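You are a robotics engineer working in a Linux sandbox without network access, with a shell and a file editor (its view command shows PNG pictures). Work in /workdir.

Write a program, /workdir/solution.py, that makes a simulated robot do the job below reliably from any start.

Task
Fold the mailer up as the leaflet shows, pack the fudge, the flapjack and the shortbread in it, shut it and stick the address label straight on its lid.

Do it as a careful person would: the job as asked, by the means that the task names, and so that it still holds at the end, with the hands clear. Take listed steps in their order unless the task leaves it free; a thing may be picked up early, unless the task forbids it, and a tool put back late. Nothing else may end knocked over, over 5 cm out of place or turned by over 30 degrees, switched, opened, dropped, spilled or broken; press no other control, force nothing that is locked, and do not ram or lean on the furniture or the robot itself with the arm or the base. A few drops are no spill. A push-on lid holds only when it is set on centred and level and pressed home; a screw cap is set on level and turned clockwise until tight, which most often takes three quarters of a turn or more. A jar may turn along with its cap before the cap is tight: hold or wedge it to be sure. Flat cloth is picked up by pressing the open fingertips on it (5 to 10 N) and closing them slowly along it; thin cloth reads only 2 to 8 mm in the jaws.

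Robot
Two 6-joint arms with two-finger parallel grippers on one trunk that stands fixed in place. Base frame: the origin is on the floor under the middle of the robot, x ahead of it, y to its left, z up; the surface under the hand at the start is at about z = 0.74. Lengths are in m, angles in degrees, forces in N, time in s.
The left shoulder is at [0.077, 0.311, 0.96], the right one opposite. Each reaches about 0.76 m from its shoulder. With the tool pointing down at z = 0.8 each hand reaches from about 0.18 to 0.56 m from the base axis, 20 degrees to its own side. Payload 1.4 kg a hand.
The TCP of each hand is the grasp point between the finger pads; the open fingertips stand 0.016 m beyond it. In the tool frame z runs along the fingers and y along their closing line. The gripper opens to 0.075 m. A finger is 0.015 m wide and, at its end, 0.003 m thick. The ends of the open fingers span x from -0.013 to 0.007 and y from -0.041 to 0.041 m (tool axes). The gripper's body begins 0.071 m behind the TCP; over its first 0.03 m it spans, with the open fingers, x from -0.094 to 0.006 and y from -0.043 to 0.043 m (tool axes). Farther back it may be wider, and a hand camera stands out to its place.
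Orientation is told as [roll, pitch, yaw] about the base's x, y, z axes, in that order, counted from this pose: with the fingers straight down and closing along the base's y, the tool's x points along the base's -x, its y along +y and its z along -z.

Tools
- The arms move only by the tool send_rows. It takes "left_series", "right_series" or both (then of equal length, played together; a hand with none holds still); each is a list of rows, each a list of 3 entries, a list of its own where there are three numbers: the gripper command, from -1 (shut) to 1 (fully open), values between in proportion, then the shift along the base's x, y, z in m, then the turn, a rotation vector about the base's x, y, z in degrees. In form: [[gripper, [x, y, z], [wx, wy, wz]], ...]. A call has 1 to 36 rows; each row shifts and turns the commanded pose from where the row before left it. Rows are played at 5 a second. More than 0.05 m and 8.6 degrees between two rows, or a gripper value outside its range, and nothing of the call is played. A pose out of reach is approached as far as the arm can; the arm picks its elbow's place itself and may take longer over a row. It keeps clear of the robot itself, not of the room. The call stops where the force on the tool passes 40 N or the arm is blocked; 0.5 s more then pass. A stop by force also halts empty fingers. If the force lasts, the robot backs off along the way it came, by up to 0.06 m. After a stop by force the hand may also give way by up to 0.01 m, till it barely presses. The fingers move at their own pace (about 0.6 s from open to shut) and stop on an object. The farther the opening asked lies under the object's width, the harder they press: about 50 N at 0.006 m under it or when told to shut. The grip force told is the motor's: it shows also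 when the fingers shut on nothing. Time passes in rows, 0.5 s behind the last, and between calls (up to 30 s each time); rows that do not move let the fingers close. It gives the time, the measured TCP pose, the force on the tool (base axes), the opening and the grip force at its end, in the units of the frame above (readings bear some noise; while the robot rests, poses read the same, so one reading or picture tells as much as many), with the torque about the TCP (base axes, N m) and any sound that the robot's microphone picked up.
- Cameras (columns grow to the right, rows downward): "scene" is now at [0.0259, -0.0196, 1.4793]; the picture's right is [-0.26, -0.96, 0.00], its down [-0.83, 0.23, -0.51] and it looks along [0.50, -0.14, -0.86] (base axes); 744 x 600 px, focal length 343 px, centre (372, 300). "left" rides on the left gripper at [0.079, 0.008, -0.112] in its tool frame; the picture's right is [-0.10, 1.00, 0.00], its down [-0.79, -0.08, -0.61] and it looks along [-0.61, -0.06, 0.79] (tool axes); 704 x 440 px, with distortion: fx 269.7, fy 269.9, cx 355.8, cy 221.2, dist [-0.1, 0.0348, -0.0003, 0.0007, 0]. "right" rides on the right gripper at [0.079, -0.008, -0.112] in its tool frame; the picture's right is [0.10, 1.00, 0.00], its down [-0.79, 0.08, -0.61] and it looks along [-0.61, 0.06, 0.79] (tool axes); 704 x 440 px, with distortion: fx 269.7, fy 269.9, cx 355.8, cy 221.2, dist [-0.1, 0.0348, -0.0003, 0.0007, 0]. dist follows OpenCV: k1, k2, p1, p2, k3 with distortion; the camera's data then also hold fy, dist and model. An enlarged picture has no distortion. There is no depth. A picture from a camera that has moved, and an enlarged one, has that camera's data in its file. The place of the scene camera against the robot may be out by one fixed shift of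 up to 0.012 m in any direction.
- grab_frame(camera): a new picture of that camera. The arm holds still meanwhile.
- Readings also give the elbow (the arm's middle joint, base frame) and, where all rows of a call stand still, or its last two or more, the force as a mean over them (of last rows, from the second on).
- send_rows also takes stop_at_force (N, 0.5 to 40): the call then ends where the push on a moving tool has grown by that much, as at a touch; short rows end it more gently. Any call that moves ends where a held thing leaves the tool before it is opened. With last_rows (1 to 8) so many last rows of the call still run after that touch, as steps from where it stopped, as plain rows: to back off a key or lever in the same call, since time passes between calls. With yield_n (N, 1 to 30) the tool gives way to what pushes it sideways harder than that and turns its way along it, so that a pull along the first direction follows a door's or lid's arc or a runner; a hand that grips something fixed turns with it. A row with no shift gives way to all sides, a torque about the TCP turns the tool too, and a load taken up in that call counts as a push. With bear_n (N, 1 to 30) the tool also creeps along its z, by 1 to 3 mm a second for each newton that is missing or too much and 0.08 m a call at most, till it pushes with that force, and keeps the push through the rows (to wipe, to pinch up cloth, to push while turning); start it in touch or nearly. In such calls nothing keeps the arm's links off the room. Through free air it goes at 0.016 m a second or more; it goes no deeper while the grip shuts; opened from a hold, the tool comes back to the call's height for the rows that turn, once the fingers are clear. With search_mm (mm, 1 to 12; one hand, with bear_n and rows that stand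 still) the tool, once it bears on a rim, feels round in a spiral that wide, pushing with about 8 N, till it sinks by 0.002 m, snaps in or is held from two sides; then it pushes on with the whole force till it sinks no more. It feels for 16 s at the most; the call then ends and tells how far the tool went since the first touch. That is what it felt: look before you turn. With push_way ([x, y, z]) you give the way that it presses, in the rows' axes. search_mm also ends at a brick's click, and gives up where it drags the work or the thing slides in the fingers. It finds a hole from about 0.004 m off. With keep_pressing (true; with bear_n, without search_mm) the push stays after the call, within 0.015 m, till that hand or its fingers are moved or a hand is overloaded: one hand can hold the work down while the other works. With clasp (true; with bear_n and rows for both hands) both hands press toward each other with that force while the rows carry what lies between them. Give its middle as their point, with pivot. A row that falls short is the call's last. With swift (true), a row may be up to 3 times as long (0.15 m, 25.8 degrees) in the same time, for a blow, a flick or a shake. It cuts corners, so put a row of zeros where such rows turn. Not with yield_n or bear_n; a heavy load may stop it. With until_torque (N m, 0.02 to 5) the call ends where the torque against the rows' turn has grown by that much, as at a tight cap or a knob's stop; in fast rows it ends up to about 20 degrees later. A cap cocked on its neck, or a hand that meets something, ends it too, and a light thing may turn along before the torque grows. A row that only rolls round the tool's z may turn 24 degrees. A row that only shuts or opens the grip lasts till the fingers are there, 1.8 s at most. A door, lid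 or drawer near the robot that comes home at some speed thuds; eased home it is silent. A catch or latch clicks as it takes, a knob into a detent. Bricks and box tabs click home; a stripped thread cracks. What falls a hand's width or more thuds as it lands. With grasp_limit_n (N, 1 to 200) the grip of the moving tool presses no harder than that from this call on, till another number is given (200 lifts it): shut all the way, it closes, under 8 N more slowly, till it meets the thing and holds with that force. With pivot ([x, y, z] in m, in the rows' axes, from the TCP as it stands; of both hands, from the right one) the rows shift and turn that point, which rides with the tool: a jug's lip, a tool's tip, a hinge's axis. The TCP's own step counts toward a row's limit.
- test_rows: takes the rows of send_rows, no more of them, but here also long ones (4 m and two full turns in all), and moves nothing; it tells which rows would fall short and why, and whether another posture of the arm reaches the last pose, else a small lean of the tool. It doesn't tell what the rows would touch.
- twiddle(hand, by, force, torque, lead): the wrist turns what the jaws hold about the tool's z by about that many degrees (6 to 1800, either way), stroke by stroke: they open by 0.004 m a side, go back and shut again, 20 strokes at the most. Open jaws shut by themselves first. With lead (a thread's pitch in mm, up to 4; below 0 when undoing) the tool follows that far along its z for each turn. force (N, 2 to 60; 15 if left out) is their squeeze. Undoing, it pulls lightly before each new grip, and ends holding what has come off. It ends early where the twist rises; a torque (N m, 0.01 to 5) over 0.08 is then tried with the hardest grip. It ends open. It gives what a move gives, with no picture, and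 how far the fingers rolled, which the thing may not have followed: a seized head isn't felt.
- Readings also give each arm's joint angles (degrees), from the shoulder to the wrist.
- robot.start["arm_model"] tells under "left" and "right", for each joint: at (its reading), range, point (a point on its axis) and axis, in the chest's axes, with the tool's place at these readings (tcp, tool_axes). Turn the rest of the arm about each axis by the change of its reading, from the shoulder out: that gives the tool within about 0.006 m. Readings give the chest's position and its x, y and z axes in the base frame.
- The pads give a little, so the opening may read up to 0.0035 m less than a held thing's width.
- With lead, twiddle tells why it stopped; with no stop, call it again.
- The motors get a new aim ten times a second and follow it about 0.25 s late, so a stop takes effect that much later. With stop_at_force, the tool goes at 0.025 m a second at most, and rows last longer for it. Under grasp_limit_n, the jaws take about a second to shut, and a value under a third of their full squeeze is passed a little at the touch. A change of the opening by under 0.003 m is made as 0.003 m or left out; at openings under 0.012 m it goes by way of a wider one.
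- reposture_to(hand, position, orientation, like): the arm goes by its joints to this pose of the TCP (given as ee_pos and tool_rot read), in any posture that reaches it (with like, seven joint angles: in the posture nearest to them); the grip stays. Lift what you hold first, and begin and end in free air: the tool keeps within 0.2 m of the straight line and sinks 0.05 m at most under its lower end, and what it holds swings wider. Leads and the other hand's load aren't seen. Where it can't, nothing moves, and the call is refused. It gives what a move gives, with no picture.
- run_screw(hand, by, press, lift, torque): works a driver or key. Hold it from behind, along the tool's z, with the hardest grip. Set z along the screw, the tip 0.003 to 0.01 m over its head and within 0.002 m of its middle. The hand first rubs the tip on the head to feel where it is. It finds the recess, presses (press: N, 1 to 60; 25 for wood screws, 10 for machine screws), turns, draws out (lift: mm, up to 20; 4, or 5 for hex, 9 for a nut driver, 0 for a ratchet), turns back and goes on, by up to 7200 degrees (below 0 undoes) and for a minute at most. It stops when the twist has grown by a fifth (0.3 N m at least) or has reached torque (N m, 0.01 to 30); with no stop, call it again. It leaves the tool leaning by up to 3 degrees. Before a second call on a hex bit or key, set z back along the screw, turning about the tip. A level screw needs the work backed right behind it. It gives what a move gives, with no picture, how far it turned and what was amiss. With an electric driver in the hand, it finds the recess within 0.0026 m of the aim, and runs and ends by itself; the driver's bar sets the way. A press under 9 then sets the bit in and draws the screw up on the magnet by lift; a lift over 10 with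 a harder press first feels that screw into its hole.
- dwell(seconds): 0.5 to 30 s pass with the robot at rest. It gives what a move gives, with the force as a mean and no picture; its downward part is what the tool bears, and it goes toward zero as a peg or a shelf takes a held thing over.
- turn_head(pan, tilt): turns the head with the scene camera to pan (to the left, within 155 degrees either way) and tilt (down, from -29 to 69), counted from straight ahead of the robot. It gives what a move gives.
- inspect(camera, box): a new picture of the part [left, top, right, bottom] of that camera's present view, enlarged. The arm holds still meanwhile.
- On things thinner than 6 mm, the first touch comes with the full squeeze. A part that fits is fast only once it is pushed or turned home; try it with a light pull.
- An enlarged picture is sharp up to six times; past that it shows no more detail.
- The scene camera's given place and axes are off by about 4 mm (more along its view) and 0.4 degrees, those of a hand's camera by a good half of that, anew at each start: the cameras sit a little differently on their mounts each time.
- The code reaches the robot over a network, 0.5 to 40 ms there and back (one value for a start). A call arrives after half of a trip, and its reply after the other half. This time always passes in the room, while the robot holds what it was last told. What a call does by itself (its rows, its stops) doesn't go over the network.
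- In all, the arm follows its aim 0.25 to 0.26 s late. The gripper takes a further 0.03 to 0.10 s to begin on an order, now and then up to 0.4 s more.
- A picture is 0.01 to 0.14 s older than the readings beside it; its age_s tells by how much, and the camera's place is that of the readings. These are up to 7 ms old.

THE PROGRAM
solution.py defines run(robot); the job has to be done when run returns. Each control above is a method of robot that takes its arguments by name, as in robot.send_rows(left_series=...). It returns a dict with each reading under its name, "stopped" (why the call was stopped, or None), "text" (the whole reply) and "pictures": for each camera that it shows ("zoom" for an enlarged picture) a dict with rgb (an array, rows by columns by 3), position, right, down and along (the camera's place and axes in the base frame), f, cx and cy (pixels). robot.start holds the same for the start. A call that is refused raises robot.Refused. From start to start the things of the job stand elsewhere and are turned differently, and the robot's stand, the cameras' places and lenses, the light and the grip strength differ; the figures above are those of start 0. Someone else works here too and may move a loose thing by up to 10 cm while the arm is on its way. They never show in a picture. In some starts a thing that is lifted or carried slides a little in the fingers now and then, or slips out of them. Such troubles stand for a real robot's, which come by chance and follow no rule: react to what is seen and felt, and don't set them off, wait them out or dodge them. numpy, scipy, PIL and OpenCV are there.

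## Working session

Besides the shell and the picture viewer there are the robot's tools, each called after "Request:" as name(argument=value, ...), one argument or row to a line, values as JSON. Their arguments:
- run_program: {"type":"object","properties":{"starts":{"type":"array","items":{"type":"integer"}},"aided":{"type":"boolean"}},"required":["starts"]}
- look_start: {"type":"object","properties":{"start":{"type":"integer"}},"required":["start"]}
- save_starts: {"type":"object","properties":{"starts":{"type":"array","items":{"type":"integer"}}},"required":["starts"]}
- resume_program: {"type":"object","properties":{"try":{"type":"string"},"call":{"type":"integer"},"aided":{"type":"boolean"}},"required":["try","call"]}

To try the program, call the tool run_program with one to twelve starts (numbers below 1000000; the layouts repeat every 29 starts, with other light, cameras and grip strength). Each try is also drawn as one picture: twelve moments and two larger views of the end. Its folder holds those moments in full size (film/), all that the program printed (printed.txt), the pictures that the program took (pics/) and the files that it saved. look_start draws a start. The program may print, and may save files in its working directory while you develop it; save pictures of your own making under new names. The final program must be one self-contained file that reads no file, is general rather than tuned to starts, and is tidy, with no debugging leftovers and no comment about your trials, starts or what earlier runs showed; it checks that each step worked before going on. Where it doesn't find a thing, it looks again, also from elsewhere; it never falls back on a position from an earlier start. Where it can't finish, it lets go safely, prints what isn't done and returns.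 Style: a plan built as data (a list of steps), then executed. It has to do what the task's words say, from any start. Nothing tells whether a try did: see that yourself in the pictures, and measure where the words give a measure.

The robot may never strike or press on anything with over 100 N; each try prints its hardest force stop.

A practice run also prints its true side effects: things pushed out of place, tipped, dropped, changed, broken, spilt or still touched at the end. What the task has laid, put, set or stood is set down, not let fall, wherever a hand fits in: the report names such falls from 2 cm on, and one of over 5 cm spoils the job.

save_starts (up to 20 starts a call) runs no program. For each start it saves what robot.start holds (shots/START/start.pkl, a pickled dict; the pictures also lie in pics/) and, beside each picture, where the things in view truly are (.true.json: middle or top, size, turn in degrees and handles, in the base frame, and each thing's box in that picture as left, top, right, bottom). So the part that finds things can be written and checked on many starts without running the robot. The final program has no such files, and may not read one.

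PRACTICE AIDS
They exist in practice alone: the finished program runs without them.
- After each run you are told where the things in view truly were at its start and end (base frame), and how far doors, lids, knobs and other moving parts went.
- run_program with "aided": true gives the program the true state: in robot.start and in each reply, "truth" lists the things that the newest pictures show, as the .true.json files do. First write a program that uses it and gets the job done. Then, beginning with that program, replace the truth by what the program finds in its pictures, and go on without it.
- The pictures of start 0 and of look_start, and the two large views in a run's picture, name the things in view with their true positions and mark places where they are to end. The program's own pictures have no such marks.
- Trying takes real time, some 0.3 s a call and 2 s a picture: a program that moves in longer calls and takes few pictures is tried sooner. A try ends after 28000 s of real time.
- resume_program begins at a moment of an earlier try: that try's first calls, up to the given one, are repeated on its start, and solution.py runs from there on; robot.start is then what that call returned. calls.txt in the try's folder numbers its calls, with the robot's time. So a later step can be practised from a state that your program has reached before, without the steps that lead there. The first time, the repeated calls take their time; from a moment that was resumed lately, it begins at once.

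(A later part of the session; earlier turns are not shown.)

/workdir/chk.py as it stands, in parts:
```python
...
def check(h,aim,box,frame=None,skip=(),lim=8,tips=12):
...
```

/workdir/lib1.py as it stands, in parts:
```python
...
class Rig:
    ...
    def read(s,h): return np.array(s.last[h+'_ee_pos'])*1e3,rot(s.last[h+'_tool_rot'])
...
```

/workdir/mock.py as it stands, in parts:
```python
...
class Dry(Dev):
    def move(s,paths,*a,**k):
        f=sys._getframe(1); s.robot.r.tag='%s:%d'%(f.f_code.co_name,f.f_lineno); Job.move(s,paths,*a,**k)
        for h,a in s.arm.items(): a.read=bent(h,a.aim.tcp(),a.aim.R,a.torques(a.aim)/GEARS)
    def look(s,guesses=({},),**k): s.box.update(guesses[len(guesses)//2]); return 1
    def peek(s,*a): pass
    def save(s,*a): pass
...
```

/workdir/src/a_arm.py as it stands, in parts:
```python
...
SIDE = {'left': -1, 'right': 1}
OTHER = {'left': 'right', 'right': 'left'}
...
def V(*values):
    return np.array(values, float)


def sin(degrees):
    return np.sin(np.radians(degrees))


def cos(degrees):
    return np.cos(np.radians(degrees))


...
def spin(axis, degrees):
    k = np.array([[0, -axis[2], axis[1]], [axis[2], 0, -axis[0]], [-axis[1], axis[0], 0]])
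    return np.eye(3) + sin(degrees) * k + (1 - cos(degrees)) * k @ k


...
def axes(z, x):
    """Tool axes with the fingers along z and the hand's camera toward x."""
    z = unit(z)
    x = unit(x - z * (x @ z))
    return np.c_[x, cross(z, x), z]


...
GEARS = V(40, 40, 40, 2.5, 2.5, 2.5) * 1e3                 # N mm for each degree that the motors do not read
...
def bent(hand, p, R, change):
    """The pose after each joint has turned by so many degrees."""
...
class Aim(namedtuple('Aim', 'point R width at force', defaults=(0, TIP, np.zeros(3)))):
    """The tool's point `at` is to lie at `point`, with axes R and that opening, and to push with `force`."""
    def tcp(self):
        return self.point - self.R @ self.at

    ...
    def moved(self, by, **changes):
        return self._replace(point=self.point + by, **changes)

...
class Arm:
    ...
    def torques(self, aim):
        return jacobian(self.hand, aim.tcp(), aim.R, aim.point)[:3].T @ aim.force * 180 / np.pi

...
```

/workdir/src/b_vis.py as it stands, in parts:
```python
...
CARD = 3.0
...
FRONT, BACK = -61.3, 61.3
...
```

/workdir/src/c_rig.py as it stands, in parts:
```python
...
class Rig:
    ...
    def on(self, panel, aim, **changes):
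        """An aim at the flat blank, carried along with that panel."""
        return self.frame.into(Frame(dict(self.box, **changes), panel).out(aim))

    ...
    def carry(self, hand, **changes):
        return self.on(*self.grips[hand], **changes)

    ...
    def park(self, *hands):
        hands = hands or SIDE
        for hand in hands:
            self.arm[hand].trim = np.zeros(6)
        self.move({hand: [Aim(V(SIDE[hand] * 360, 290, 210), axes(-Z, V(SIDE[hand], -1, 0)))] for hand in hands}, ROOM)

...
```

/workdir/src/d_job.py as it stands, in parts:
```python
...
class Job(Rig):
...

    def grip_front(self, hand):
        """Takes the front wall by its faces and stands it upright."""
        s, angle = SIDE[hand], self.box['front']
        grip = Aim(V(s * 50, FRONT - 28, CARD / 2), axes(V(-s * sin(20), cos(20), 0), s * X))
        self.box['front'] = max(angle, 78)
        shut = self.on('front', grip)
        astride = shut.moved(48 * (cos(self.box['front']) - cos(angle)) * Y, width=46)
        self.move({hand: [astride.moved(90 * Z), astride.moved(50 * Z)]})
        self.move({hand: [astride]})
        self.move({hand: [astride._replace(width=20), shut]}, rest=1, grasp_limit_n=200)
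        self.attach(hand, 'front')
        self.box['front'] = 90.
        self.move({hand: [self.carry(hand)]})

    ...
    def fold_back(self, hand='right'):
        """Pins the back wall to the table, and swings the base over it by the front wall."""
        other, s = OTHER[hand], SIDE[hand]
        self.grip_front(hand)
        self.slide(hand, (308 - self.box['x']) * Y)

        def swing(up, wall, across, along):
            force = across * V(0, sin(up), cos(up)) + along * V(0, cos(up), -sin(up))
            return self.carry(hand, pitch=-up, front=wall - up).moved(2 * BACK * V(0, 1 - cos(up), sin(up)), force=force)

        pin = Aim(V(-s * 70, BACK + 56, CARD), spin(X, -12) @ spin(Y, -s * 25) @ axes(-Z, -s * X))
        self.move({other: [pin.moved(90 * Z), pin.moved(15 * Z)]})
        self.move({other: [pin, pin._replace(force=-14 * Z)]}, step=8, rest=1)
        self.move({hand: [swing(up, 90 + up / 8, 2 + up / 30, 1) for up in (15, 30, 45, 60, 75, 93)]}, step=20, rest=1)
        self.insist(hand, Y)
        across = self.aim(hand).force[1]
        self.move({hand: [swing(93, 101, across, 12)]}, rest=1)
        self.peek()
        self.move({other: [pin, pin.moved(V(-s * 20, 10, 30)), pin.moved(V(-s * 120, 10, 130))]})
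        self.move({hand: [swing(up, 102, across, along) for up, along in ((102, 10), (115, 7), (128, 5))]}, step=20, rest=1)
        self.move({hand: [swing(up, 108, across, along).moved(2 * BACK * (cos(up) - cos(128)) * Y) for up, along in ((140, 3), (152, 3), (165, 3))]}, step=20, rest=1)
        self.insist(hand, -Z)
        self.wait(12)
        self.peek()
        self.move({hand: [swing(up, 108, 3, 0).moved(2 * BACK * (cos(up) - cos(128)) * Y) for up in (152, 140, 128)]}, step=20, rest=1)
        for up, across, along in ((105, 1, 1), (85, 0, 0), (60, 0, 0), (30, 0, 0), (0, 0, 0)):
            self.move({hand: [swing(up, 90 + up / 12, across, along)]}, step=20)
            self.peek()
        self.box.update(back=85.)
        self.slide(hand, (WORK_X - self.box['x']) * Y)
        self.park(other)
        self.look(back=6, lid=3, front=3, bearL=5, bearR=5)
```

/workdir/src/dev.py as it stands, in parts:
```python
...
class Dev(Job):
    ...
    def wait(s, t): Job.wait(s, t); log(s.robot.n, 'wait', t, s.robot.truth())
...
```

```bash
cd /workdir
python3 - <<'E'
s=open('/workdir/src/d_job.py').read()
a=s.index("        self.move({hand: [swing(up, 102, across, along) for"); b=s.index("        self.box.update(back=85.)")
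s=s[:a]+'''        self.move({hand: [swing(up, 102, across, along) for up, along in ((102, 10), (115, 7), (128, 5), (140, 5))]}, step=20, rest=1)
        self.wait(10)
        self.move({hand: [swing(up, 90 + up / 12, across, along) for up, across, along in ((125, 2.5, 3), (105, 1.5, 3), (85, 0, 2), (60, 0, 0), (40, 0, 0), (20, 0, 0), (0, 0, 0))]}, step=20, rest=1)
'''+s[b:]
s=s.replace("self.box.update(back=85.)","self.box.update(back=65.)")
s=s.replace("def grip_front(self, hand):","def grip_front(self, hand, x=50, lean=20):").replace("V(s * 50, FRONT - 28, CARD / 2), axes(V(-s * sin(20), cos(20), 0), s * X))","V(s * x, FRONT - 28, CARD / 2), axes(V(-s * sin(lean), cos(lean), 0), s * X))")
s=s.replace("        self.grip_front(hand)\n","        self.grip_front(hand, 70, 25)\n")
s=s.rstrip()+'''

    def fold_ear(self, hand, wall):
        """Pushes an ear well past square with the shut fingers."""
        s, toward = SIDE[hand], 1 if wall == 'front' else -1
        name = wall[0] + 'ear' + 'LR'[s > 0]

        def push(angle, off=5, force=0):
            face = self.on(name, Aim(V(s * 140, -toward * (BACK + 32), -off), np.eye(3), force=force * Z), **{name: angle})
            if wall == 'front':
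                return face._replace(R=spin(Y, s * 38) @ axes(-Z, s * X))
            return face._replace(R=spin(Z, -s * .4 * angle) @ spin(Y, s * 42) @ axes(-Z, -Y))

        start = push(0, 22)
        self.move({hand: [start.moved(V(s * 70, 0, 90)), start.moved(V(s * 30, 0, 30)), start]})
        self.move({hand: [push(angle, force=1 + angle / 70) for angle in range(0, 150, 12)]}, rest=1)
        self.wait(3)
        self.peek()
        self.move({hand: [push(angle, off) for angle, off in ((130, 5), (110, 6), (90, 10), (75, 20))]})
        self.move({hand: [self.aim(hand).moved(V(s * 50, 0, 70))]})
        self.box[name] = 80.

    def roll_side(self, hand):
        """Lifts a side wall, rolls it over the ears and squeezes its tabs into the slots."""
        s, other = SIDE[hand], OTHER[hand]

        def tip(x, z, lean, width=0, push=(0, 0), y=-20):
            R = spin(X, 15) @ spin(Y, s * lean) @ axes(-Z, -Y)
            return Aim(V(s * x, y, z), R, width, V(-2, np.sign(R[0, 1]) * -s * (width / 2 + 1.5), 16), V(-s * push[0], 0, push[1]))

        self.move({other: [self.carry(other).moved(45 * Z)], hand: [tip(270, 90, 50)]})
        self.move({hand: [tip(262, 12, 50, y=-38), tip(226, 10, 50, y=-38)]}, step=20)
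        self.peek()
        self.move({hand: [tip(218, 50, 50, y=-30)], other: [self.carry(other)]}, step=15)
        self.move({hand: [tip(185, 80, 50, push=(.7, .7)), tip(140, 96, 50, push=(1.5, .5)), tip(92, 104, 50, push=(2.5, 0))]}, step=15, rest=1)
        self.peek()
        self.move({hand: [tip(70, 96, 40, push=(3, -2)), tip(58, 80, 20, push=(2, -4))]}, step=10, rest=1)
        self.peek()
        self.move({hand: [tip(58, 80, 20, width, (2, -4)) for width in (15, 30, 45, 60)] + [tip(60, 60, 8, 60, (1, -5)), tip(66, 45, 0, 50, (0, -4))]}, step=10, rest=1)
        self.peek()
        self.move({hand: [tip(76, 32, 0, 26, (0, -2)), tip(88, 30, 0, 9)._replace(width=0)]}, step=6, rest=3, grasp_limit_n=30)
        self.peek()
        self.move({hand: [tip(80, 30, 0, 26), tip(80, 30, 0, 26), tip(80, 110, 0, 26)]})
        self.peek()


'''
open('/workdir/src/d_job.py','w').write(s)
E
cat > e.py <<'E'
def main(g):
    g.box.update(front=54.)
    g.fold_back(); g.save('back')
    g.fold_ear('left','back'); g.fold_ear('left','front'); g.park('left')
    g.look(back=6,fearL=10,bearL=10); g.save('ears')
    g.roll_side('left')
E
cat > dry.py <<'E'
exec(open('/workdir/chk.py').read())
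_mv=Dry.move
def mv(s,paths,*a,**k):
    f=sys._getframe(1); tag='%s:%d'%(f.f_code.co_name,f.f_lineno); s.robot.r.tag=tag
    if f.f_code.co_name in os.environ.get('CHK','').split(',') and not a:
        for h,p in paths.items():
            for i,aim in enumerate(p):
                r=check(h,aim,s.box,s.frame,skip=os.environ.get('SKIP','').split(','),lim=7)
                if r!='ok': print('   ',tag,h[0],i,aim.point.round(),r)
    Job.move(s,paths,*a,**k)
    for h,x in s.arm.items(): x.read=bent(h,x.aim.tcp(),x.aim.R,x.torques(x.aim)/GEARS-x.offsets)
Dry.move=mv
E
./mk 023 front; python3 mock.py -138 -15;  CHK=fold_ear SKIP=bearL python3 mock.py | cut -c1-150
```

```text
resume 023_start11 51
y0 -138.0 69s
   fold_back:713 {'l reach': 9}
y0 -15.0 68s
y0 None 68s
    fold_ear:742 l 0 [-140.  -68.   34.] fearL:f+1 d20 0
    fold_ear:742 l 1 [-140.  -58.   34.] fearL:f-1 d20 1
    fold_ear:742 l 2 [-139.  -49.   34.] fearL:f-1 d20 1
y0 None 68s
```

Request:
resume_program(
  try="023_start11",
  call=51,
  aided=true,
)

```text
start 11: the program ran to its end; ended at 150 s after 45 calls; force stops 0; side effects: bakes box front is still touched; bakes box left inner is still touched; picture: runs/032_start11/film.png
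truly, at the start (base frame, m): mailer middle [0.342, -0.106, 0.741], turned -85.0 degrees; fudge middle [0.335, 0.254, 0.756], turned -86.0 degrees; mailer inside top [0.346, -0.106, 0.743], turned -85.0 degrees; flapjack middle [0.422, 0.264, 0.756], turned -83.0 degrees; shortbread middle [0.508, 0.275, 0.756], turned -80.0 degrees; address label middle [0.362, -0.491, 0.815], turned -59.0 degrees; orange t-shirt middle [0.321, 0.461, 0.751], its own corners (two of the hem, then the upper outer ends) [[0.44, 0.485, 0.753], [0.438, 0.42, 0.749], [0.352, 0.391, 0.749], [0.353, 0.534, 0.751]], the middle of its top edge [0.446, 0.464, 0.748], 27% lying open; mailer front wall middle [0.246, -0.114, 0.741], turned to 0.0 degrees (shut 90.0, open 0.0); mailer right front ear middle [0.257, -0.236, 0.741], turned to -0.0 degrees (shut 90.0, open 0.0); mailer right outer wall middle [0.352, -0.239, 0.741], turned to 0.0 degrees (shut 90.0, open 0.0); mailer right wall top middle [0.355, -0.277, 0.741], turned to 0.0 degrees (shut 90.0, open 0.0); mailer back wall middle [0.438, -0.099, 0.741], turned to -0.0 degrees (shut 90.0, open 0.0); mailer right back ear middle [0.446, -0.221, 0.741], turned to 0.0 degrees (shut 90.0, open 0.0); mailer right inner wall middle [0.358, -0.314, 0.741], turned to 0.0 degrees (shut 90.0, open 0.0); mailer left front ear middle [0.237, 0.008, 0.741], turned to -0.0 degrees (shut 90.0, open 0.0); mailer left outer wall middle [0.331, 0.026, 0.741], turned to 0.0 degrees (shut 90.0, open 0.0)
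truly, at the end (base frame, m): mailer middle [0.393, -0.096, 0.743], turned -85.0 degrees; fudge middle [0.335, 0.254, 0.756], turned -86.0 degrees; mailer inside top [0.397, -0.096, 0.745], turned -85.0 degrees; flapjack middle [0.422, 0.264, 0.756], turned -83.0 degrees; shortbread middle [0.508, 0.275, 0.756], turned -80.0 degrees; address label middle [0.362, -0.491, 0.815], turned -59.0 degrees; mailer right front ear middle [0.34, -0.224, 0.778], turned to 0.0 degrees (shut 90.0, open 0.0); mailer left inner wall middle [0.387, 0.002, 0.826], turned to 62.2 degrees (shut 90.0, open 0.0); mailer left front ear middle [0.349, -0.007, 0.78], turned to 94.1 degrees (shut 90.0, open 0.0); mailer left wall top middle [0.384, 0.033, 0.808], turned to 29.9 degrees (shut 90.0, open 0.0); mailer front wall middle [0.329, -0.102, 0.779], turned to 84.3 degrees (shut 90.0, open 0.0); mailer right outer wall middle [0.404, -0.229, 0.743], turned to 0.3 degrees (shut 90.0, open 0.0); mailer left outer wall middle [0.385, 0.017, 0.774], turned to 62.9 degrees (shut 90.0, open 0.0); mailer right wall top middle [0.407, -0.267, 0.744], turned to 0.1 degrees (shut 90.0, open 0.0); mailer left back ear middle [0.438, 0.007, 0.784], turned to 81.2 degrees (shut 90.0, open 0.0); mailer right back ear middle [0.48, -0.212, 0.771], turned to 0.1 degrees (shut 90.0, open 0.0)
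truly, parts that move: mailer front wall turns from 90 (shut) to 0 (open) degrees: 0 at the start, -37.9 to 88.5 on the way, 84.3 at the end; mailer right front ear turns from 90 (shut) to 0 (open) degrees: -0 at the start, -0 to -0 on the way, 0 at the end; mailer right outer wall turns from 90 (shut) to 0 (open) degrees: 0 at the start, -2.4 to 0.4 on the way, 0.3 at the end; mailer right wall top turns from 90 (shut) to 0 (open) degrees: 0 at the start, 0 to 0.1 on the way, 0.1 at the end; mailer back wall turns from 90 (shut) to 0 (open) degrees: -0 at the start, -0.1 to 85.7 on the way, 63 at the end; mailer right back ear turns from 90 (shut) to 0 (open) degrees: 0 at the start, -0.4 to 0.3 on the way, 0.1 at the end; mailer right inner wall turns from 90 (shut) to 0 (open) degrees: 0 at the start, 0 to 0.1 on the way, 0.1 at the end; mailer left front ear turns from 90 (shut) to 0 (open) degrees: -0 at the start, -0 to 164.4 on the way, 94.1 at the end
```

```bash
cd /workdir; ./lg 44
```

```text
/workdir/runs/032_start11
55 68s grip_front:694 r [ 0.1 -0.1  2.2][ 0.4  0.1 -0.2] F[-1 -6  1] w2.1/53 M(368 -102 2|-85 t1) front=88
56 70s slide:699 r [-0.2  7.   3.4][1.5 0.2 0.2] F[ 0 -1  2] w2.1/53 M(325 -106 2|-85 t1) front=87
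57 74s fold_back:713 l [-0.8  2.1  4.3][0.3 0.2 0.4] F[-2 -2  2] w0.0/40 M(325 -106 2|-85 t1) front=87
58 75s fold_back:714 l [-2.7  1.5  2.4][0.2 0.4 0.1] F[ 1  1 15] w0.0/41 M(325 -106 2|-85 t1) front=87
59 78s fold_back:715 r [ 3.9 -2.6  2.5][ 0.5 -0.7  1.7] F[ 0 -6  1] w2.3/53 M(388 -104 64|-82 t86) front=15 back=86
60 79s fold_back:718 r [ 5.3 -4.2 -0.6][-0.7 -0.6  1.8] F[ 1  1 11] w2.3/54 M(387 -105 62|-82 t85) front=17 back=85
61   zoom M(387 -105 62|-82 t85) front=17 back=85
62 82s fold_back:720 l [-0.4  3.3 -0.9][0.1 0.1 0.2] F[ 6 11  0] w0.0/41 M(387 -105 62|-82 t85) front=17
63 84s fold_back:721 r [2.5 2.9 3.9][ 1.  -0.2  0.7] F[ 1 -8  5] w2.1/53 M(432 -98 43|-84 t139) front=-38 outerR=-2 outerL=-2
64 wait 10 M(432 -98 43|-84 t139) front=-38 outerR=-2 outerL=-2
65 99s fold_back:723 r [1.1 2.8 1.9][ 0.4 -0.1 -0.2] F[-1  0  2] w2.1/54 M(327 -107 1|-85 t1) front=88 back=64
66 101s slide:699 r [0.8 2.4 3. ][ 0.5 -0.   0.3] F[-1  0  2] w2.1/53 M(378 -101 2|-85 t1) front=88 back=64
68   zoom M(379 -101 2|-85 t1) front=88 back=64
   fit (371.9 -105.6|-85.2) front=88 back=64 lid=-3 fearR=-3 q0.64 bearL~1.8 bearR~2.1
== saved back at call 68 103s
69 107s fold_ear:741 l [-0.9 -1.7  3.2][-0.1 -0.  -0. ] F[ -3 -10   2] w0.0/41 M(379 -101 2|-85 t1) front=88
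70 110s fold_ear:742 l [1.5 6.  7.2][ 0.9 -0.8  0.4] F[-3 -2  1] w0.0/40 M(379 -101 2|-85 t1) bearL=143 back=62 front=88
71 wait 3 M(379 -101 2|-85 t1) bearL=143 back=62 front=88
72   zoom M(379 -101 2|-85 t1) bearL=143 back=62 front=88
73 115s fold_ear:745 l [0.7 1.2 3.5][ 0.7 -0.4 -0. ] F[ 0 -3  2] w0.0/41 M(379 -101 2|-85 t1) bearL=81 front=88
74 116s fold_ear:746 l [ 0.7  1.6 -1.3][0.2 0.1 0.2] F[ 1  3 -2] w0.0/40 M(379 -101 2|-85 t1) front=88 bearL=81
75 121s fold_ear:741 l [-2.6 -0.6  1.5][-0.2  0.1 -0.1] F[-4 -4  4] w0.0/41 M(380 -101 2|-85 t1) front=88
76 125s fold_ear:742 l [  1.8 -11.9   3. ][-2.2 -0.9 -1.5] F[-2  1  1] w0.0/41 M(384 -102 2|-86 t1) fearL=164 front=87 bearL=81 back=63
77 wait 3 M(384 -102 2|-86 t1) fearL=164 front=87 bearL=81 back=63
78   zoom M(384 -102 2|-86 t1) fearL=164 front=87 bearL=81 back=63
79 130s fold_ear:745 l [ 1.1 -0.   0.3][-0.2  0.5  0.1] F[ 6  5 -3] w0.0/41 M(384 -102 2|-86 t1) fearL=94 front=87 bearL=81
80 131s fold_ear:746 l [ 1.6  1.3 -0.4][ 0.1 -0.1  0.2] F[ 5  6 -1] w0.0/41 M(384 -102 2|-86 t1) front=87 fearL=94 bearL=81
82   zoom M(384 -102 2|-86 t1) front=87 back=63 fearL=94
   fit (376.6 -106.1|-86.0) front=88 back=63 lid=-3 fearR=-3 fearL=80 bearL=80 q0.63 fearL~10.0 bearL~10.0
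== saved ears at call 82 133s
83 136s roll_side:757 r [0.3 5.2 0.4][1.1 0.1 0.2] F[-1  0 -3] w2.1/53 l [-0.8  3.1  2.3][0.2 0.4 0.1] F[-3  4  1] w0.0/41 M(387 -100 23|-86 t21) front=66
84 138s roll_side:758 l [-6.   2.8 -0.1][0.2 0.8 1. ] F[-4  1  4] w0.0/41 M(387 -103 23|-86 t20) front=67
85   zoom M(387 -103 23|-86 t20) front=67
86 139s roll_side:760 l [-4.5 -0.3 -5.4][-0.3  1.3  0.8] F[-1  0 -2] w0.0/40 r [2.  4.5 3.7][ 1.2 -0.2  0. ] F[ 1 -3  5] w2.1/52 M(391 -102 2|-86 t1) innerL=8 front=85 topL=9 outerL=15 fearL=94
87 142s roll_side:761 l [ 1.9 -1.8  5.3][-0.  -0.8 -0.7] F[-3 -1  1] w0.0/41 M(392 -104 2|-86 t1) innerL=5 topL=13 fearL=94 front=86 outerL=89 bearL=89
88   zoom M(392 -104 2|-86 t1) innerL=5 topL=13 fearL=94 front=86 outerL=89 bearL=89
89 144s roll_side:763 l [-3.4 -2.   4.2][-0.4 -0.  -0.2] F[-5 -3  5] w0.0/41 M(393 -105 2|-86 t1) innerL=30 topL=50 fearL=109 outerL=91 front=86 bearL=100 back=63
90   zoom M(393 -105 2|-86 t1) innerL=30 topL=50 fearL=109 outerL=91 front=86 bearL=100 back=63
91 146s roll_side:765 l [41.6  1.2 34.4][ 1.4 -9.1 -1.2] F[ 1 -4 12] w49.9/0 M(395 -104 2|-86 t1) innerL=85 topL=29 fearL=94 front=86 outerL=88 bearL=89 back=63
92   zoom M(395 -104 2|-86 t1) innerL=85 topL=29 fearL=94 front=86 outerL=88 bearL=89 back=63
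93 149s roll_side:767 l [30.3  5.6 35.1][ 1.9 -6.5 -0.8] F[-6 -6 12] w0.0/2 M(395 -103 2|-86 t1) innerL=94 topL=23 fearL=94 outerL=89 front=86 bearL=90 back=63
94   zoom M(395 -103 2|-86 t1) innerL=94 topL=23 fearL=94 outerL=89 front=86 bearL=90 back=63
95 150s roll_side:769 l [ 2.2 -5.7 -4.6][-0.8 -0.3  0.2] F[ 1 -1 -3] w26.0/0 M(393 -96 2|-85 t2) innerL=62 fearL=94 topL=30 front=84 outerL=63 bearL=81
96   zoom M(393 -96 2|-85 t2) innerL=62 fearL=94 topL=30 front=84 outerL=63 bearL=81
064_zoom.png 077_zoom.png 086_zoom.png 092_zoom.png 100_zoom.png 104_zoom.png 108_zoom.png 111_zoom.png 114_zoom.png 116_zoom.png 118_zoom.png 120_zoom.png 
```

```bash
cd /workdir && ls && wc -l src/*.py *.py
```

```text
chk.py
d.py
dry.py
e.py
fitarm.py
fitbody.py
geo.py
kin.py
lay.py
lg
lib0.py
lib1.py
mk
mock.py
mont.py
ops.py
pics
rect.py
runs
shots
solution.py
spheres.npy
src
st.py
start0
t1.py
t2.py
t3.py
t4.py
tail.py
vis.py
vt.py
   175 src/a_arm.py
   250 src/b_vis.py
   192 src/c_rig.py
   155 src/d_job.py
    73 src/dev.py
    53 chk.py
    16 d.py
    12 dry.py
     6 e.py
    34 fitarm.py
    28 fitbody.py
    16 geo.py
    33 kin.py
    19 lay.py
    66 lib0.py
   112 lib1.py
    47 mock.py
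    15 mont.py
    17 ops.py
    23 rect.py
   853 solution.py
     3 st.py
     5 t1.py
    18 t2.py
    20 t3.py
    36 t4.py
     4 tail.py
   226 vis.py
    22 vt.py
  2529 total
```

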